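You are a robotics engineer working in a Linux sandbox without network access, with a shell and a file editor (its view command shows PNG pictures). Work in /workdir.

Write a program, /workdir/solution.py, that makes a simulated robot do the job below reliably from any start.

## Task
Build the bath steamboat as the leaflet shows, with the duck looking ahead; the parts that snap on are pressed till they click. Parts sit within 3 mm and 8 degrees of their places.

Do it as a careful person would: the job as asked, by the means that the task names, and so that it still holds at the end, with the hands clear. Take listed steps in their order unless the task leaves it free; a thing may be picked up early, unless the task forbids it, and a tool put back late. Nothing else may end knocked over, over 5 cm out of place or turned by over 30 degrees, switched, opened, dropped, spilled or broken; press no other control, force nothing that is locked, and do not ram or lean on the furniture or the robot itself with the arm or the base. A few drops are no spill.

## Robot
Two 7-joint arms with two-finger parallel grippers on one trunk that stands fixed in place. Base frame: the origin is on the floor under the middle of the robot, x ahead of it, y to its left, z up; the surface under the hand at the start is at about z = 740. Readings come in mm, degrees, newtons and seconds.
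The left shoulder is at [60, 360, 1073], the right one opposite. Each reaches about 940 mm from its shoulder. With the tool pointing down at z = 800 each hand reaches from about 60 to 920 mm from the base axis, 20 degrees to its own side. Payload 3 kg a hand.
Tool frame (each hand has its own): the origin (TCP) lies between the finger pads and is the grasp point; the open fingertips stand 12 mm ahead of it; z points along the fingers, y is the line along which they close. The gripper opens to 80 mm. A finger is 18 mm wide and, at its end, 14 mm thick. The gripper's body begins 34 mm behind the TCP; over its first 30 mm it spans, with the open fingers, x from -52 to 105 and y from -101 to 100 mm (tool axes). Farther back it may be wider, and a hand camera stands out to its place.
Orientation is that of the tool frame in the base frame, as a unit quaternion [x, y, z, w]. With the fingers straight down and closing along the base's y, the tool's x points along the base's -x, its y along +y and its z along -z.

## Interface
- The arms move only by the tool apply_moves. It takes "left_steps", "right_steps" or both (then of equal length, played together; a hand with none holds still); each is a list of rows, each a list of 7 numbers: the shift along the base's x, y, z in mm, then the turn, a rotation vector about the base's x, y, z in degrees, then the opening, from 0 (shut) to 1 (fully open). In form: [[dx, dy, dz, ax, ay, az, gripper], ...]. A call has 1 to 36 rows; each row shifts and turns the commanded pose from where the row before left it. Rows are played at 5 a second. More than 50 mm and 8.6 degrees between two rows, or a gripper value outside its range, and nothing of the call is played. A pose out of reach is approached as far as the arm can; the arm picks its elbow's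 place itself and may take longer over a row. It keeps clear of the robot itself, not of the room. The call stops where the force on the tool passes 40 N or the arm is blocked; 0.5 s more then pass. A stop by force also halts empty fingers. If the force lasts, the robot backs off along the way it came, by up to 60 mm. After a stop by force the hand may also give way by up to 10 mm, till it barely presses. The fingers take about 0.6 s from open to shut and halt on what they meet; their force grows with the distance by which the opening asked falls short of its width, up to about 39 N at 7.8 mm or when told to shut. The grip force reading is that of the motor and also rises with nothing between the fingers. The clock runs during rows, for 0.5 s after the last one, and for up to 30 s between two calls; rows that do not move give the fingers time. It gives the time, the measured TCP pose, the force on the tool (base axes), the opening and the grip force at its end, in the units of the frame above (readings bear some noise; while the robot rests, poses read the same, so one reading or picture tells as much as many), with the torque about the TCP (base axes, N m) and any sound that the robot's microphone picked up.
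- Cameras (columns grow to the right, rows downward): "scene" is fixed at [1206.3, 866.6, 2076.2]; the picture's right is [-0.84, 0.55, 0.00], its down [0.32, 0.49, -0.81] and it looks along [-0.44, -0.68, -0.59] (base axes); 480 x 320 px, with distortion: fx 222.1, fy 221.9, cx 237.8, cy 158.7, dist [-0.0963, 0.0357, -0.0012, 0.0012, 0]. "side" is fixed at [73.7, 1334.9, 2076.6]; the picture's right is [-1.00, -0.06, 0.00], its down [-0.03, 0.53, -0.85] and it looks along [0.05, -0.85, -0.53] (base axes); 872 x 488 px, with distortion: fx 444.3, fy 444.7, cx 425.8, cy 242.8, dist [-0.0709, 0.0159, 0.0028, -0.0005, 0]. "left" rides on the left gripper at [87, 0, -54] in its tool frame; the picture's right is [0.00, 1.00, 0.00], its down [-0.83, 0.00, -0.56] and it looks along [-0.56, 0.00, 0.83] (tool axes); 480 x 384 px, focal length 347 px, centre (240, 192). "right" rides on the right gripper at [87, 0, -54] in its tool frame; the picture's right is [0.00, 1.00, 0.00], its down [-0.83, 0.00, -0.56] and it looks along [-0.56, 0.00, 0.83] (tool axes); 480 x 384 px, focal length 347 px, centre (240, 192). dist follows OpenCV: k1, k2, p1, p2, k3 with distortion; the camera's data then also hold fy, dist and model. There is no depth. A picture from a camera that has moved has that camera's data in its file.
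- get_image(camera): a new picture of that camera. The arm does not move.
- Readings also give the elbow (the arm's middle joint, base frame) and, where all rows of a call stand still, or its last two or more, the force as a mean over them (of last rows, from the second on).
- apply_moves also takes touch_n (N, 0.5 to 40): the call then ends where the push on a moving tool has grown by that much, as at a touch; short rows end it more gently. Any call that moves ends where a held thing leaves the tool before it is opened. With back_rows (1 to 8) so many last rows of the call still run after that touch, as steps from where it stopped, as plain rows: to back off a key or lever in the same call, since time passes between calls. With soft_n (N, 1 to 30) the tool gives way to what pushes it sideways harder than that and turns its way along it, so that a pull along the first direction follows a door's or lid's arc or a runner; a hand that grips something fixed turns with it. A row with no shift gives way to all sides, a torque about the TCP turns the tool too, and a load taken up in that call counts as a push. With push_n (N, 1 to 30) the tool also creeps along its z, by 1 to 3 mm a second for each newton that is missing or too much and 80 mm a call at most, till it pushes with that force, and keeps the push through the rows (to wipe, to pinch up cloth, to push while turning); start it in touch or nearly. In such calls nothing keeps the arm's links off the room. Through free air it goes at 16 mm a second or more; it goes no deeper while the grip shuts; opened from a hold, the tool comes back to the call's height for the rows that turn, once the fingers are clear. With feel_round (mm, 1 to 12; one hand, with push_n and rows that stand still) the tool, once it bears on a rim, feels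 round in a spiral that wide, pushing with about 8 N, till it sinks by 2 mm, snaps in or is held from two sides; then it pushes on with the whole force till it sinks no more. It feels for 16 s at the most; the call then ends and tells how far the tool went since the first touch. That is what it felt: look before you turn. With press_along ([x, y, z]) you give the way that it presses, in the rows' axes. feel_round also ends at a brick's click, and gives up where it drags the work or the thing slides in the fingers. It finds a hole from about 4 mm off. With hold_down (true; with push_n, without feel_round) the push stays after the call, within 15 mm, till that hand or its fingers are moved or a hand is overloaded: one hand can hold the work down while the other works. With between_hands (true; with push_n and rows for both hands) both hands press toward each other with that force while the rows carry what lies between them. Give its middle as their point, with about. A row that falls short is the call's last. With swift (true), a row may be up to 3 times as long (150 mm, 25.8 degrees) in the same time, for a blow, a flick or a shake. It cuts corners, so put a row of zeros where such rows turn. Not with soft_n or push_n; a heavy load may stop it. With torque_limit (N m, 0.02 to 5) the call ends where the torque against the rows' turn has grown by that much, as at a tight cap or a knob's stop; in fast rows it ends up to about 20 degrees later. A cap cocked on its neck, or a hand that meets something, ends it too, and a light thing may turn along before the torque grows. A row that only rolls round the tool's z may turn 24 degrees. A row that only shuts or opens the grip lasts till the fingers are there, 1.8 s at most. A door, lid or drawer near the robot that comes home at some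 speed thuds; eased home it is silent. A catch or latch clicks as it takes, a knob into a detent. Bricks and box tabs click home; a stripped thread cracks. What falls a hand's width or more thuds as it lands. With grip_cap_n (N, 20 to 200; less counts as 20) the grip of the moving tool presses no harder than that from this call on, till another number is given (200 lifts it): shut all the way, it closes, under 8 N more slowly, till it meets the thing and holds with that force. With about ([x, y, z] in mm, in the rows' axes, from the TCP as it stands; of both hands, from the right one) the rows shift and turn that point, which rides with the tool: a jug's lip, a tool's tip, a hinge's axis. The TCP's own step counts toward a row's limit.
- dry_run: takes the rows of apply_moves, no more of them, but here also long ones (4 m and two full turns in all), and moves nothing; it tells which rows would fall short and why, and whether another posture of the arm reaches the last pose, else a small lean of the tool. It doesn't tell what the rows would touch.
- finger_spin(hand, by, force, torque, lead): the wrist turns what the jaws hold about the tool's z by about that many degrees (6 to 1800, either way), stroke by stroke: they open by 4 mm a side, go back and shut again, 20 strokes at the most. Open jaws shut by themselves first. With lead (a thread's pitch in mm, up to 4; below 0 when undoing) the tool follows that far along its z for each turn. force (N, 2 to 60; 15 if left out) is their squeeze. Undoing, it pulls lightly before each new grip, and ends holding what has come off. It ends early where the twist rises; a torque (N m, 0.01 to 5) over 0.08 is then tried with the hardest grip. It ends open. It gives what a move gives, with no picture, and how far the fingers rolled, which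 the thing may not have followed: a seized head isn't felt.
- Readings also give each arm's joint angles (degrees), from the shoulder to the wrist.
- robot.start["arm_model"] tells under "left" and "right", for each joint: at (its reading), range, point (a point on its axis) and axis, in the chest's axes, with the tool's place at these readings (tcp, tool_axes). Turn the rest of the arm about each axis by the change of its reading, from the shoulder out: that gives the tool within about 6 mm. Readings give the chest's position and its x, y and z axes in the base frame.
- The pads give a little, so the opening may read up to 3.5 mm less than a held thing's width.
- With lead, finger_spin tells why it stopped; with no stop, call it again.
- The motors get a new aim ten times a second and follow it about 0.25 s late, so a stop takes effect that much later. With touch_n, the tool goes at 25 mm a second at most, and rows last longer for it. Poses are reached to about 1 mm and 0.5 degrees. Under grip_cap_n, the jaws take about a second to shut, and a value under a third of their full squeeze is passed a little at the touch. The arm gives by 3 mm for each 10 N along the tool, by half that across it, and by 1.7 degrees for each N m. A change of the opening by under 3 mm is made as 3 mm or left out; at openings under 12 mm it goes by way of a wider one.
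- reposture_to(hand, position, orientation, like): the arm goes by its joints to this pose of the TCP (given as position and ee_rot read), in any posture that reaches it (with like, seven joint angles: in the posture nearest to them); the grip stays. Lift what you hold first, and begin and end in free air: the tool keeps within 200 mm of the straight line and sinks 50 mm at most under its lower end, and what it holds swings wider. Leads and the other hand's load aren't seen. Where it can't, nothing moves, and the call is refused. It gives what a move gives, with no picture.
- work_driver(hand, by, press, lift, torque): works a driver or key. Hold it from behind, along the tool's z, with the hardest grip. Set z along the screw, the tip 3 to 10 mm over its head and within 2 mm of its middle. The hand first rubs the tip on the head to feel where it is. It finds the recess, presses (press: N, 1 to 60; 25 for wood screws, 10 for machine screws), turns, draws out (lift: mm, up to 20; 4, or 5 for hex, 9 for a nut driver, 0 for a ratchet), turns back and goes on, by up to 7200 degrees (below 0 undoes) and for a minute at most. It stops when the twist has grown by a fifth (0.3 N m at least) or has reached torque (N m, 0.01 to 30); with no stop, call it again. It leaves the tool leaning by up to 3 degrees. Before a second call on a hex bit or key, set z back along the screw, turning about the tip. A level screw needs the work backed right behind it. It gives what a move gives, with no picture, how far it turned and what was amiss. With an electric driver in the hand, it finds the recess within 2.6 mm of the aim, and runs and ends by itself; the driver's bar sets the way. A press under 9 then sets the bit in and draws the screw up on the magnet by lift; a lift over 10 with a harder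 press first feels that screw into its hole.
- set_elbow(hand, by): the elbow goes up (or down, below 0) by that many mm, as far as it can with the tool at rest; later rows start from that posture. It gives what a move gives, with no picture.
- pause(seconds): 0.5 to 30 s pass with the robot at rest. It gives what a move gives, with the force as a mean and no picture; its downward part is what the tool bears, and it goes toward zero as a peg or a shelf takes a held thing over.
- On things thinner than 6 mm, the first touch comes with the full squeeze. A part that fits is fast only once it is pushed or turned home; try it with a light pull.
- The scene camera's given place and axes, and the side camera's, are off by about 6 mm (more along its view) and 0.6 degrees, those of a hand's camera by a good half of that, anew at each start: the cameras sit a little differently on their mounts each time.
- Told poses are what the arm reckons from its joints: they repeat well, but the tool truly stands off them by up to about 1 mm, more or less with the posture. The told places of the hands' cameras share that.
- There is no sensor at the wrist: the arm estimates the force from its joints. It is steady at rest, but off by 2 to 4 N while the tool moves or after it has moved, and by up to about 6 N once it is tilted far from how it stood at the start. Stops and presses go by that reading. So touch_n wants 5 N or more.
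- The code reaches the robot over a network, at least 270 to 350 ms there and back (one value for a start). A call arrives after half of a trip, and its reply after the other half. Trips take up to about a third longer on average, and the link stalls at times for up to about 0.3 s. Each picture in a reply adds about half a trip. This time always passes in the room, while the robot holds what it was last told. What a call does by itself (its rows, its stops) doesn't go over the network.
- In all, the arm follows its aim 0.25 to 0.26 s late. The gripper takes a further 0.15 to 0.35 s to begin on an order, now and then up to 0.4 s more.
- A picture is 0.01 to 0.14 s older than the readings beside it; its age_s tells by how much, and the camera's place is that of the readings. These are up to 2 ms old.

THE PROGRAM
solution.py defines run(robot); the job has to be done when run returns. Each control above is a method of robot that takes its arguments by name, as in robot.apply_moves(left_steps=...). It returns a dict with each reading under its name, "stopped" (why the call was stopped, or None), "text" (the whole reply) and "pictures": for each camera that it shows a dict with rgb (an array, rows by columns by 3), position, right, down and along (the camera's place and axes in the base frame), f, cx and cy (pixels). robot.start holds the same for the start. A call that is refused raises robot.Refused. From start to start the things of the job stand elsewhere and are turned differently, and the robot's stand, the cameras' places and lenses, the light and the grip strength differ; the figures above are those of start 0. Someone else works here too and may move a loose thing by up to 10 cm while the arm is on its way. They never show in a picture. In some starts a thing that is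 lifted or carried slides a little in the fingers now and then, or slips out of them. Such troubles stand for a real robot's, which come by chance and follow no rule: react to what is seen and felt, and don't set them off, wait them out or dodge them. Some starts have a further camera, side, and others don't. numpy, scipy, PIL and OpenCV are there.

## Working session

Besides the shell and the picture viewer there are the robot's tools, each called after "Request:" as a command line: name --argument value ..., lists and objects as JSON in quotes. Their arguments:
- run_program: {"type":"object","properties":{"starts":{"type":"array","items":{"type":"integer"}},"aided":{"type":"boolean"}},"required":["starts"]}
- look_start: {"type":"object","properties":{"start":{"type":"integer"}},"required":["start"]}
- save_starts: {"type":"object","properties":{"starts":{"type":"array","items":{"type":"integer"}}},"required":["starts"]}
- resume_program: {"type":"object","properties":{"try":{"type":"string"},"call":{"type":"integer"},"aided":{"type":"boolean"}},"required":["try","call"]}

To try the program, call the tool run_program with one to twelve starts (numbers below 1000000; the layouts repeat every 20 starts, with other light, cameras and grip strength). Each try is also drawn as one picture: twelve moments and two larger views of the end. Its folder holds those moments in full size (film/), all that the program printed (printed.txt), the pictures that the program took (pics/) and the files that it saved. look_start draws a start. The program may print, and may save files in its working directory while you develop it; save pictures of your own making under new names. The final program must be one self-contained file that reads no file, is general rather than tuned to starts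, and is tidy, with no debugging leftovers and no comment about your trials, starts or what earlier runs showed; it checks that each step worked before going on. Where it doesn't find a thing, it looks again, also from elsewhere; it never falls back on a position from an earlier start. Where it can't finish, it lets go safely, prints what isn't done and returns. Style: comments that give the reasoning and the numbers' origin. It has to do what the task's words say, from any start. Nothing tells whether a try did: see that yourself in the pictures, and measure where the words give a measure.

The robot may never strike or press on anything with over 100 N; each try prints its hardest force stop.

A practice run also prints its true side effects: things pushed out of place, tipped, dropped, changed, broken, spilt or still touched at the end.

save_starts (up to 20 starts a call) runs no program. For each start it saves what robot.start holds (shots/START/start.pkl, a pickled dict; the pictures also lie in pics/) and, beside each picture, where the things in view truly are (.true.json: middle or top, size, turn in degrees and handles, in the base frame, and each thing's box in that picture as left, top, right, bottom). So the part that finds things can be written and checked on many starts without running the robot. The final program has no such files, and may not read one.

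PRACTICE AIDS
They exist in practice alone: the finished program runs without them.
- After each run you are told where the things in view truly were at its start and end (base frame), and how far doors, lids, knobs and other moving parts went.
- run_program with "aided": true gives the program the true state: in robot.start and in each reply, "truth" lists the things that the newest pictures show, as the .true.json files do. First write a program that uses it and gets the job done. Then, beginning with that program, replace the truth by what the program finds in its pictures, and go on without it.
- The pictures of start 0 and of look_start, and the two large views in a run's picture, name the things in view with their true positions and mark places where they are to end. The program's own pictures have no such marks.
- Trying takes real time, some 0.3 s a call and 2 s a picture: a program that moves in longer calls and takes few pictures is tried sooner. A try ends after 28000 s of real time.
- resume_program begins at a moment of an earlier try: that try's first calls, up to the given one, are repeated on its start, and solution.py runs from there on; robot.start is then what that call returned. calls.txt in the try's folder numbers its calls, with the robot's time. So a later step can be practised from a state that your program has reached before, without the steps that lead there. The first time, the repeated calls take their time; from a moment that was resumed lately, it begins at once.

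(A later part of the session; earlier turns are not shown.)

View /workdir/tmp/mR0.png

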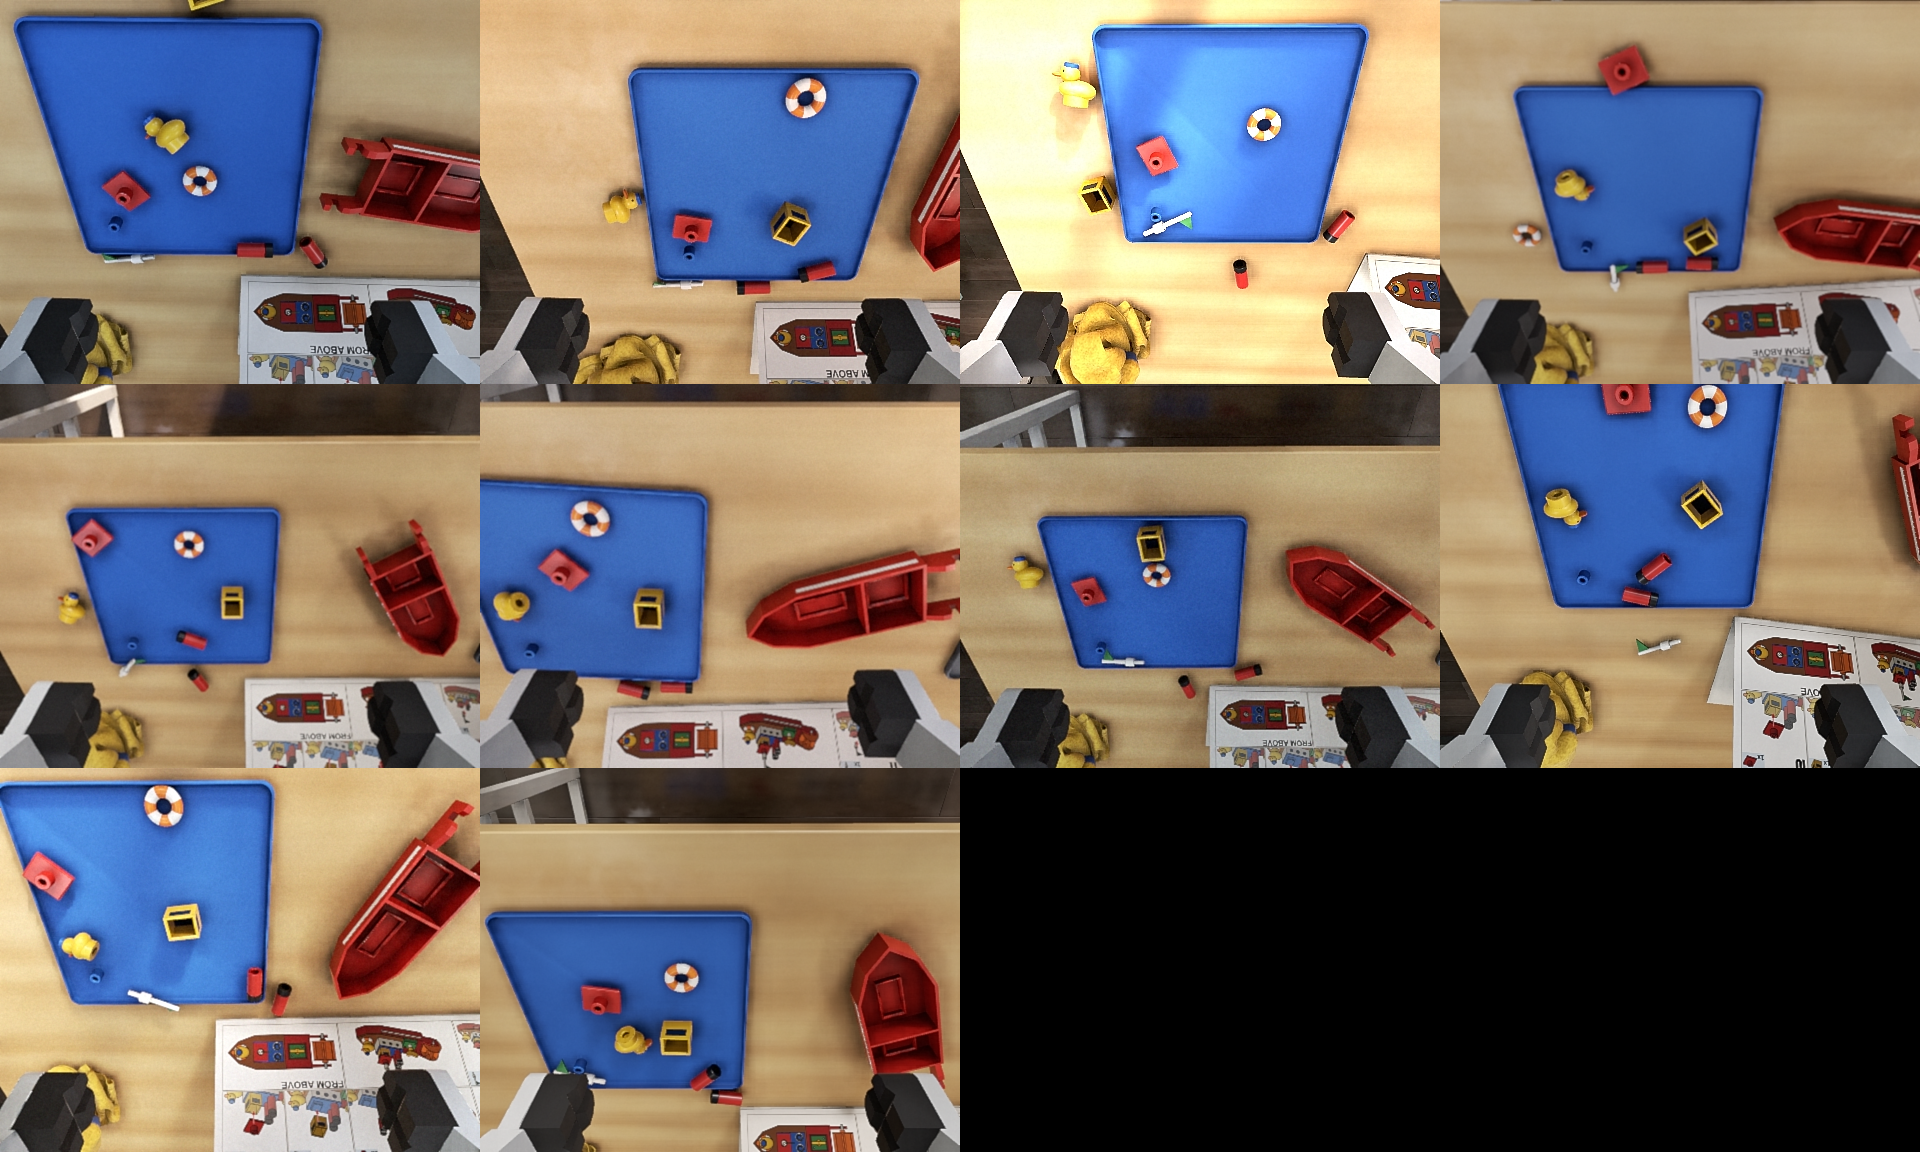

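View /workdir/tmp/mL0.png

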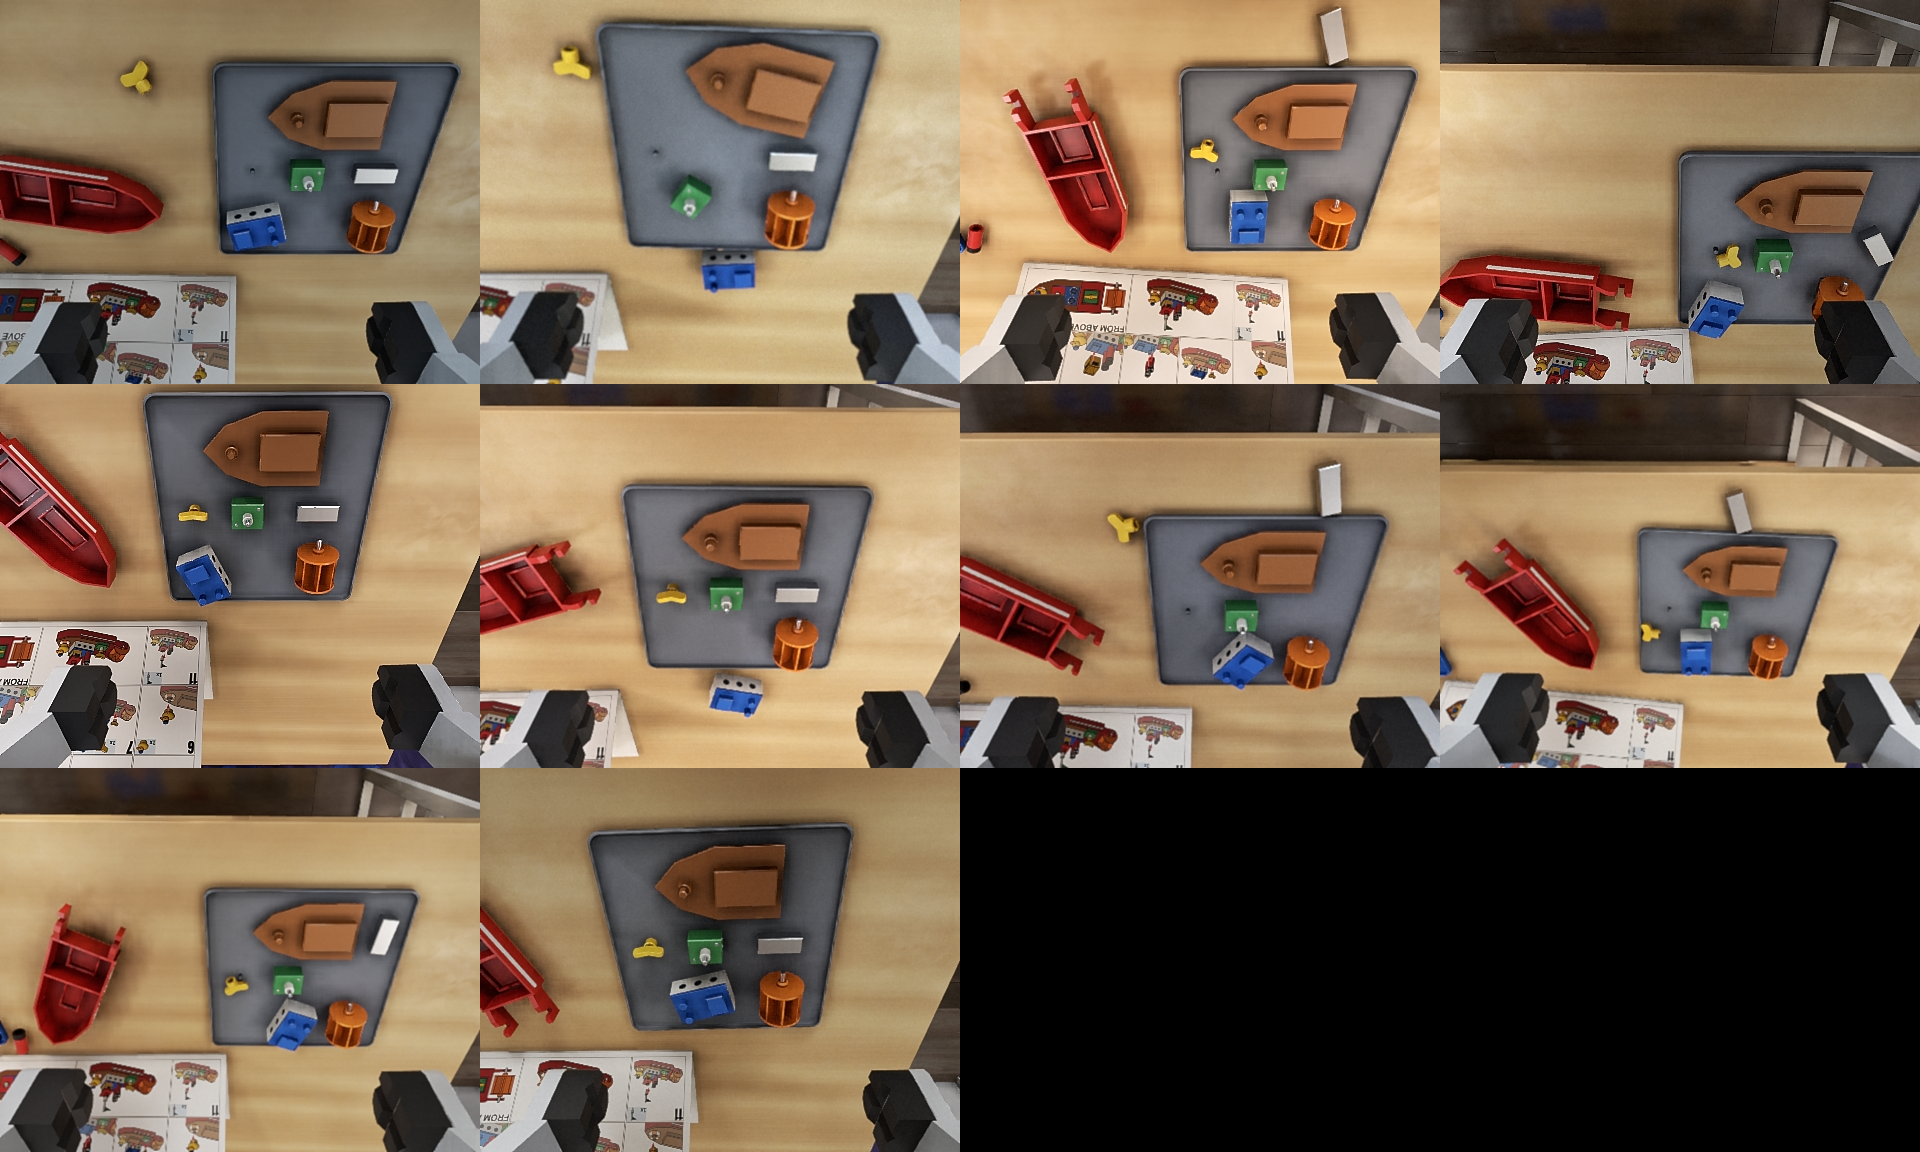

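```bash
cd /workdir; mkdir -p dev; cat > dev/base.py <<'E'
import numpy as np, cv2, time, pickle, json
from scipy.spatial.transform import Rotation as Rot
def A(*v): return np.array(v,float)
def unit(v): v=np.asarray(v,float); return v/np.linalg.norm(v)
def rot(axis,deg): return Rot.from_rotvec(unit(axis)*np.radians(deg)).as_matrix()
def Rx(d): return rot([1,0,0],d)
def Ry(d): return rot([0,1,0],d)
def Rz(d): return rot([0,0,1],d)
DOWN=np.diag([-1.,1,-1])
CAM_P=A(87,0,-54); CAM_R=np.array([[0,1,0],[-.8279,0,-.5609],[-.5609,0,.8279]]).T
class Bot:
    def __init__(s,robot):
        s.r=robot; s.last=robot.start; s.grip={h:min(1,robot.start[h+'_grip_width']/80) for h in('left','right')}
        s.cmd={h:s.pose(h) for h in('left','right')}; s.shots=[]
    def pose(s,h): return np.array(s.last[h+'_position'],float),Rot.from_quat(s.last[h+'_ee_rot']).as_matrix()
    def rows(s,h,p,R,g=None,step=45,ang=8):
        p0,R0=s.pose(h); g=s.grip[h] if g is None else g
        d=np.asarray(p,float)-p0; w=np.degrees(Rot.from_matrix(R@R0.T).as_rotvec())
        n=int(max(1,np.ceil(np.linalg.norm(d)/step),np.ceil(np.linalg.norm(w)/ang)))
        return [[*map(float,d/n),*map(float,w/n),float(g)] for i in range(n)]
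    def go(s,h,p,R,g=None,step=45,ang=8,**kw):
        rows=s.rows(h,p,R,g,step,ang); s.grip[h]=rows[0][6]
        while rows:
            s.last=s.r.apply_moves(**{h+'_steps':rows[:36]},**kw); rows=rows[36:]
            if s.last['stopped']: print('STOP',s.last['stopped']); break
        p1,R1=s.pose(h)
        print('go',h,np.round(p,1),'err',np.round(p1-p,1),round(np.degrees(Rot.from_matrix(R1@R.T).magnitude()),2),s.last[h+'_joint angles'],'F',s.last[h+'_wrist_force'],'w',s.last[h+'_grip_width'])
        return s.last
    def look(s,h,tag=''):
        r=s.r.get_image(camera=h); pic=r['pictures'][h]
        d=dict(pic); d['tag']=tag; d['cam']=h; d['truth']=r.get('truth')
        if h in s.grip: d['pose']=s.pose(h); d['width']=s.last[h+'_grip_width']; d['joints']=s.last[h+'_joint angles']
        s.shots.append(d); return r
    def save(s): pickle.dump(s.shots,open('shots.pkl','wb'))
def cam_pose(target,R,dist):
    "TCP place so that the camera looks at target from dist"
    c=np.asarray(target,float)-R@CAM_R[:,2]*dist
    return c-R@CAM_P
E
cat > dev/e1.py <<'E'
def run(robot):
    b=Bot(robot)
    print(robot.start.get('truth'))
    R=Ry(-36)@DOWN
    b.go('left',[500,450,1050],DOWN)
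    print(b.last.keys()); print(b.last['text']); print(b.last['pictures'].keys())
    b.go('right',cam_pose([955,0,870],R,380),R)
    r=b.look('right'); print(r.keys()); print(r['text']); print(r.get('truth'))
    for z in (950,800):
        for y in (-100,0,100,200)[::1 if z>900 else -1]:
            x=910+(z-740)*0.366
            b.go('right',cam_pose([x,y,z],R,200),R); b.look('right')
    b.save()
E
cat dev/base.py dev/e1.py > solution.py
```

```text
(no output)
```

Request:
run_program --starts '[0]' --aided true

```text
start 0: the program ran to its end; ended at 20 s after 19 calls; force stops 0; side effects: none; picture: runs/003_start0/film.png
truly, at the start (base frame, mm): boat hull middle [740.0, -13.0, 760.0], turned 79.0 degrees; ballast bar middle [710.0, 370.0, 752.0], turned -90.0 degrees; clockwork motor middle [710.0, 285.0, 767.0], turned -90.0 degrees; paddle wheel middle [780.0, 374.0, 770.0], turned -90.0 degrees; flag mast middle [854.0, -368.0, 750.0], turned 14.0 degrees; life ring middle [740.0, -267.0, 749.0], turned 9.0 degrees; wing winder middle [598.0, 97.0, 746.0], turned -55.0 degrees; boat deck middle [637.0, 302.0, 759.0], turned -90.0 degrees; boat cabin middle [790.0, 227.0, 764.0], turned -76.0 degrees; smokestack middle [846.0, -130.0, 749.0], turned -148.0 degrees; smokestack middle [838.0, -204.0, 753.0], turned -6.0 degrees; wheelhouse middle [554.0, -249.0, 754.0], turned 16.0 degrees; wheelhouse roof middle [752.0, -348.0, 756.0], turned 127.0 degrees; duck captain middle [679.0, -297.0, 756.0], turned -46.0 degrees; boat tray middle [715.0, -285.0, 749.0], turned -90.0 degrees; boat fittings tray middle [715.0, 305.0, 746.0], turned -90.0 degrees
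truly, at the end (base frame, mm): boat hull middle [740.0, -13.0, 760.0], turned 79.0 degrees; ballast bar middle [710.0, 370.0, 752.0], turned -90.0 degrees; clockwork motor middle [710.0, 285.0, 767.0], turned -90.0 degrees; paddle wheel middle [780.0, 374.0, 770.0], turned -90.0 degrees; wing winder middle [598.0, 97.0, 746.0], turned -55.0 degrees; boat deck middle [637.0, 302.0, 759.0], turned -90.0 degrees; boat cabin middle [790.0, 227.0, 764.0], turned -76.0 degrees; smokestack middle [846.0, -130.0, 749.0], turned -148.0 degrees; smokestack middle [838.0, -204.0, 753.0], turned -6.0 degrees; wheelhouse middle [554.0, -249.0, 754.0], turned 16.0 degrees; duck captain middle [679.0, -297.0, 756.0], turned -46.0 degrees; steamboat leaflet middle [995.0, -13.0, 873.0], turned -91.0 degrees; boat tray middle [715.0, -285.0, 749.0], turned -90.0 degrees; boat fittings tray middle [715.0, 305.0, 746.0], turned -90.0 degrees
90, 'foot_top_z': [743.0, 797.0]}, {'name': 'wing winder', 'centre': [598.0, 97.0, 746.0], 'size': [34.0, 14.0, 27.0], 'yaw': -55.0, 'tilt': 104, 'foot_top_z': [736.0, 756.0]}, {'name': 'boat deck', 'centre': [637.0, 302.0, 759.0], 'size': [134.0, 80.0, 31.0], 'yaw': -90.0, 'tilt': 0, 'foot_top_z': [744.0, 775.0]}, {'name': 'boat cabin', 'centre': [790.0, 227.0, 764.0], 'size': [70.0, 46.0, 41.0], 'yaw': -76.0, 'tilt': 0, 'foot_top_z': [744.0, 785.0]}, {'name': 'smokestack', 'centre': [846.0, -130.0, 749.0], 'size': [19.0, 19.0, 44.0], 'yaw': -148.0, 'tilt': 89, 'foot_top_z': [739.0, 759.0]}, {'name': 'smokestack', 'centre': [838.0, -204.0, 753.0], 'size': [19.0, 19.0, 44.0], 'yaw': -6.0, 'tilt': 89, 'foot_top_z': [742.0, 764.0]}, {'name': 'wheelhouse', 'centre': [554.0, -249.0, 754.0], 'size': [28.0, 34.0, 28.0], 'yaw': 16.0, 'tilt': 0, 'foot_top_z':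 [740.0, 768.0]}, {'name': 'duck captain', 'centre': [679.0, -297.0, 756.0], 'size': [42.0, 27.0, 41.0], 'yaw': -46.0, 'tilt': 99, 'foot_top_z': [735.0, 776.0]}, {'name': 'steamboat leaflet', 'centre': [995.0, -13.0, 873.0], 'size': [420.0, 193.0, 265.0], 'yaw': -91.0, 'tilt': 0, 'foot_top_z': [740.0, 1005.0]}, {'name': 'boat tray', 'centre': [715.0, -285.0, 749.0], 'size': [260.0, 270.0, 19.0], 'yaw': -90.0, 'tilt': 0, 'foot_top_z': [740.0, 758.0]}, {'name': 'boat fittings tray', 'centre': [715.0, 305.0, 746.0], 'size': [260.0, 270.0, 12.0], 'yaw': -90.0, 'tilt': 0, 'foot_top_z': [740.0, 752.0]}]
go right [ 900.9 -100.  1025.5] err [-0.   0.5  0.8] 0.47 [15.2, 53.3, 5.4, 55.9, -23.1, 37.9, 30.8] F [1.4, 2.7, -0.2] w 79.9
go right [ 900.9    0.  1025.5] err [ -0.3 -33.1  -1. ] 0.16 [22.0, 68.1, 4.0, 29.2, -21.7, 50.4, 31.4] F [0.2, 0.2, -1.4] w 79.9
go right [ 900.9  100.  1025.5] err [  -1.5 -130.8   -0.6] 0.16 [26.1, 67.6, -8.7, 30.6, -8.5, 49.2, 28.9] F [-0.9, 1.6, -0.1] w 79.9
go right [ 900.9  200.  1025.5] err [  -2.2 -227.4   -0.4] 0.25 [26.1, 69.9, -8.8, 26.2, -8.2, 51.2, 28.8] F [0.2, 0.6, 0.3] w 79.9
go right [846.  200.  875.5] err [  47.1 -212.4  138.3] 0.25 [27.4, 70.6, -9.5, 26.7, -8.4, 50.4, 30.3] F [0.5, 0.7, -2.2] w 79.9
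go right [846.  100.  875.5] err [ 23.  -61.   73.5] 0.16 [33.5, 73.5, -15.8, 31.1, -5.1, 44.9, 35.8] F [2.1, 1.7, -0.1] w 79.9
go right [846.    0.  875.5] err [-0.   0.1  0.1] 0.3 [36.2, 62.9, -17.1, 62.7, -7.3, 24.6, 38.2] F [1.7, 1.9, -0.5] w 79.9
go right [ 846.  -100.   875.5] err [-0.8  0.8  0.2] 0.16 [30.0, 53.9, -15.0, 79.9, -7.6, 13.9, 31.3] F [1.0, 2.3, 0.0] w 79.9
```

```bash
cd /workdir; ls -R runs/003_start0 | head -70; cut -c1-400 runs/003_start0/printed.txt; cat runs/003_start0/calls.txt | cut -c1-200
```

```text
runs/003_start0:
calls.txt
film
film.png
pics
printed.txt
shots.pkl
solution.py

runs/003_start0/film:
00_0s.png
01_0s.png
02_6s.png
03_6s.png
04_6s.png
05_12s.png
06_12s.png
07_18s.png
08_18s.png
09_18s.png
10_20s.png
11_20s.png

runs/003_start0/pics:
000_left.json
000_left.png
000_right.json
000_right.png
000_scene.json
000_scene.png
000_side.json
000_side.png
003_right.json
003_right.png
006_right.json
006_right.png
008_right.json
008_right.png
010_right.json
010_right.png
013_right.json
013_right.png
015_right.json
015_right.png
017_right.json
017_right.png
020_right.json
020_right.png
022_right.json
022_right.png
[{'name': 'boat hull', 'centre': [740.0, -13.0, 760.0], 'size': [238.0, 80.0, 40.0], 'yaw': 79.0, 'tilt': 0, 'foot_top_z': [740.0, 780.0]}, {'name': 'ballast bar', 'centre': [710.0, 370.0, 752.0], 'size': [50.0, 20.0, 16.0], 'yaw': -90.0, 'tilt': 0, 'foot_top_z': [744.0, 760.0]}, {'name': 'clockwork motor', 'centre': [710.0, 285.0, 767.0], 'size': [38.0, 32.0, 46.0], 'yaw': -90.0, 'tilt': 0, 'foot
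go left [ 500  450 1050] err [-0.6  0.5 -0.4] 0.16 [-0.5, -15.9, -10.7, 139.1, -3.3, 56.5, -9.1] F [0.2, -0.7, -0.2] w 79.9
dict_keys(['stopped', 'text', 'time', 'left_position', 'left_ee_rot', 'left_wrist_force', 'left_ft_torque', 'left_grip_width', 'left_grip_force', 'left_joint angles', 'left_elbow', 'right_position', 'right_ee_rot', 'right_wrist_force', 'right_ft_torque', 'right_grip_width', 'right_grip_force', 'right_joint angles', 'right_elbow', "left joints allow a turn about the tool's z of", 'chest position', 
time: 1.9
left_position: [499.4, 450.5, 1049.6]
left_ee_rot: [0.0, 1.0, -0.001, 0.001]
left_wrist_force: [0.2, -0.7, -0.2]
left_ft_torque: [0.08, 0.08, 0.02]
left_grip_width: 79.9
left_grip_force: 0.0
left_joint angles: [-0.5, -15.9, -10.7, 139.1, -3.3, 56.5, -9.1]
left_elbow: [50.9, 374.8, 1399.1]
right_position: [622.4, -225.6, 1015.3]
right_ee_rot: [0.0, 1.0, 0.0, 0.0]
right_wrist_force: [-0.7, 0.0, 0.4]
right_ft_torque: [-0.11, -0.08, 0.01]
right_grip_width: 79.9
right_grip_force: 0.0
right_joint angles: [8.5, 8.4, 5.1, 116.4, -0.9, 55.3, 14.1]
right_elbow: [185.1, -334.0, 1373.9]
left joints allow a turn about the tool's z of: [240.0, -130.0]
chest position: [-0.1, -0.1, 1073.0]
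chest axes: [[1.0, 0.0, 0.0], [0.0, 1.0, 0.0001], [0.0, -0.0001, 1.0]]
dict_keys([])
go right [ 699.8    0.  1006.7] err [-0.2 -0.1 -0.1] 0.48 [32.5, 25.2, -2.7, 102.9, -40.1, 25.8, 63.2] F [0.2, -0.1, -1.3] w 79.9
dict_keys(['stopped', 'text', 'taken', 'truth', 'pictures'])
taken
[{'name': 'boat hull', 'centre': [740.0, -13.0, 760.0], 'size': [238.0, 80.0, 40.0], 'yaw': 79.0, 'tilt': 0, 'foot_top_z': [740.0, 780.0]}, {'name': 'ballast bar', 'centre': [710.0, 370.0, 752.0], 'size': [50.0, 20.0, 16.0], 'yaw': -90.0, 'tilt': 0, 'foot_top_z': [744.0, 760.0]}, {'name': 'clockwork motor', 'centre': [710.0, 285.0, 767.0], 'size': [38.0, 32.0, 46.0], 'yaw': -90.0, 'tilt': 0, 'foot
go right [ 900.9 -100.  1025.5] err [-0.   0.5  0.8] 0.47 [15.2, 53.3, 5.4, 55.9, -23.1, 37.9, 30.8] F [1.4, 2.7, -0.2] w 79.9
go right [ 900.9    0.  1025.5] err [ -0.3 -33.1  -1. ] 0.16 [22.0, 68.1, 4.0, 29.2, -21.7, 50.4, 31.4] F [0.2, 0.2, -1.4] w 79.9
go right [ 900.9  100.  1025.5] err [  -1.5 -130.8   -0.6] 0.16 [26.1, 67.6, -8.7, 30.6, -8.5, 49.2, 28.9] F [-0.9, 1.6, -0.1] w 79.9
go right [ 900.9  200.  1025.5] err [  -2.2 -227.4   -0.4] 0.25 [26.1, 69.9, -8.8, 26.2, -8.2, 51.2, 28.8] F [0.2, 0.6, 0.3] w 79.9
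go right [846.  200.  875.5] err [  47.1 -212.4  138.3] 0.25 [27.4, 70.6, -9.5, 26.7, -8.4, 50.4, 30.3] F [0.5, 0.7, -2.2] w 79.9
go right [846.  100.  875.5] err [ 23.  -61.   73.5] 0.16 [33.5, 73.5, -15.8, 31.1, -5.1, 44.9, 35.8] F [2.1, 1.7, -0.1] w 79.9
go right [846.    0.  875.5] err [-0.   0.1  0.1] 0.3 [36.2, 62.9, -17.1, 62.7, -7.3, 24.6, 38.2] F [1.7, 1.9, -0.5] w 79.9
go right [ 846.  -100.   875.5] err [-0.8  0.8  0.2] 0.16 [30.0, 53.9, -15.0, 79.9, -7.6, 13.9, 31.3] F [1.0, 2.3, 0.0] w 79.9
1 1.9 s apply_moves
2 3.9 s apply_moves
3 4.3 s get_image
4 6.5 s apply_moves
5 6.8 s get_image
6 8.6 s apply_moves
7 9.0 s get_image
8 10.5 s apply_moves
9 10.9 s get_image
10 12.1 s apply_moves
11 12.4 s get_image
12 13.6 s apply_moves
13 13.9 s get_image
14 15.6 s apply_moves
15 15.9 s get_image
16 17.7 s apply_moves
17 18.1 s get_image
18 19.7 s apply_moves
19 20.0 s get_image
```

View /workdir/runs/003_start0/film.png

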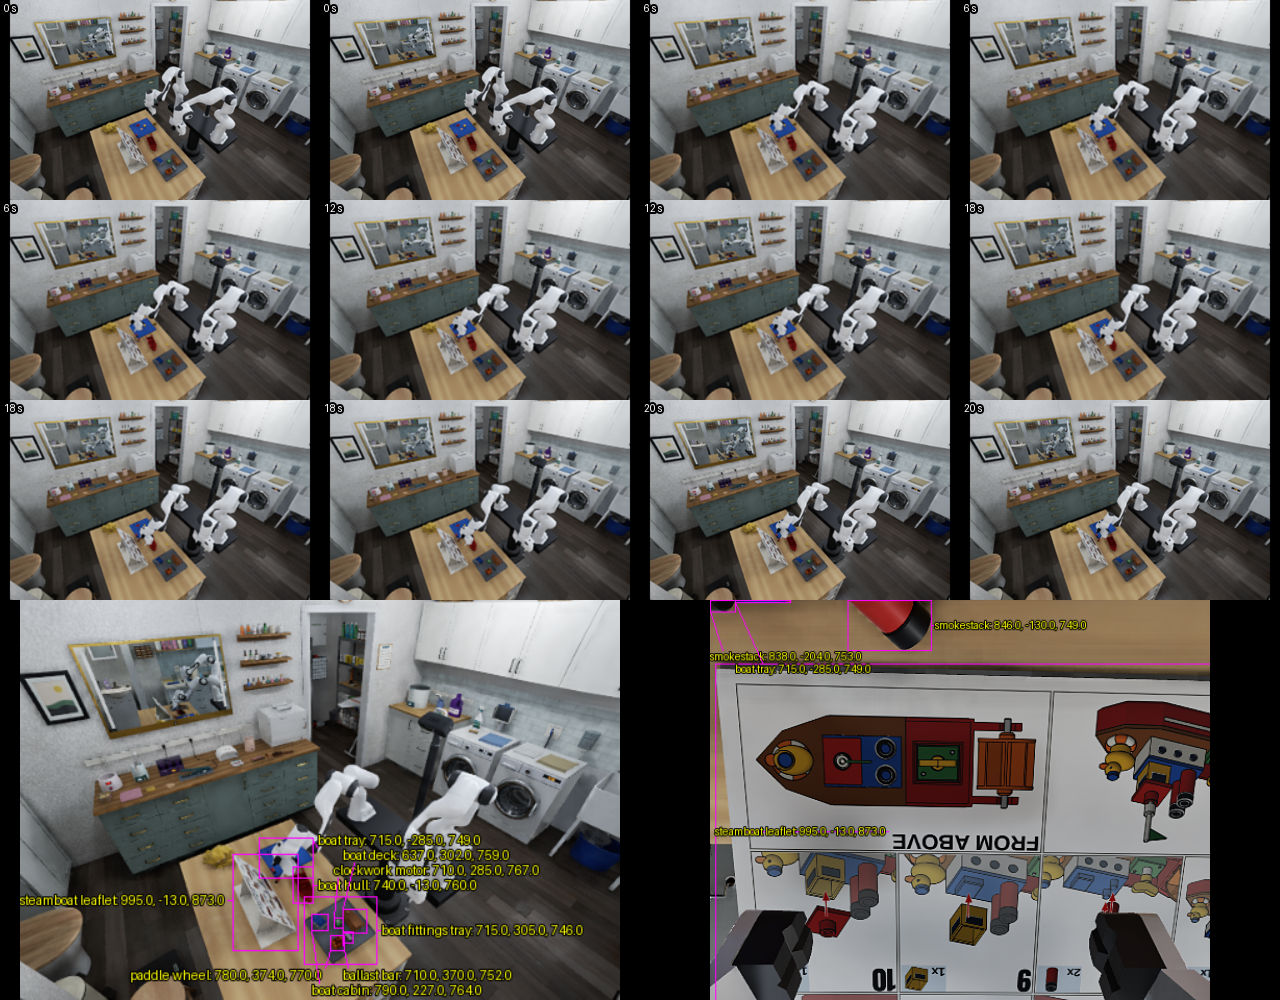

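```bash
cd /workdir; python3 - <<'E'
from PIL import Image
d='runs/003_start0/pics/'
Image.open(d+'003_right.png').rotate(180).resize((1440,1152),Image.LANCZOS).save('tmp/a.png')
W=Image.new('RGB',(1920,1536))
for i,n in enumerate(['013','006','017','022']):
    W.paste(Image.open(d+n+'_right.png').rotate(180).resize((960,768),Image.LANCZOS),((i%2)*960,(i//2)*768))
W.save('tmp/b.png')
E
```

```text
(no output)
```

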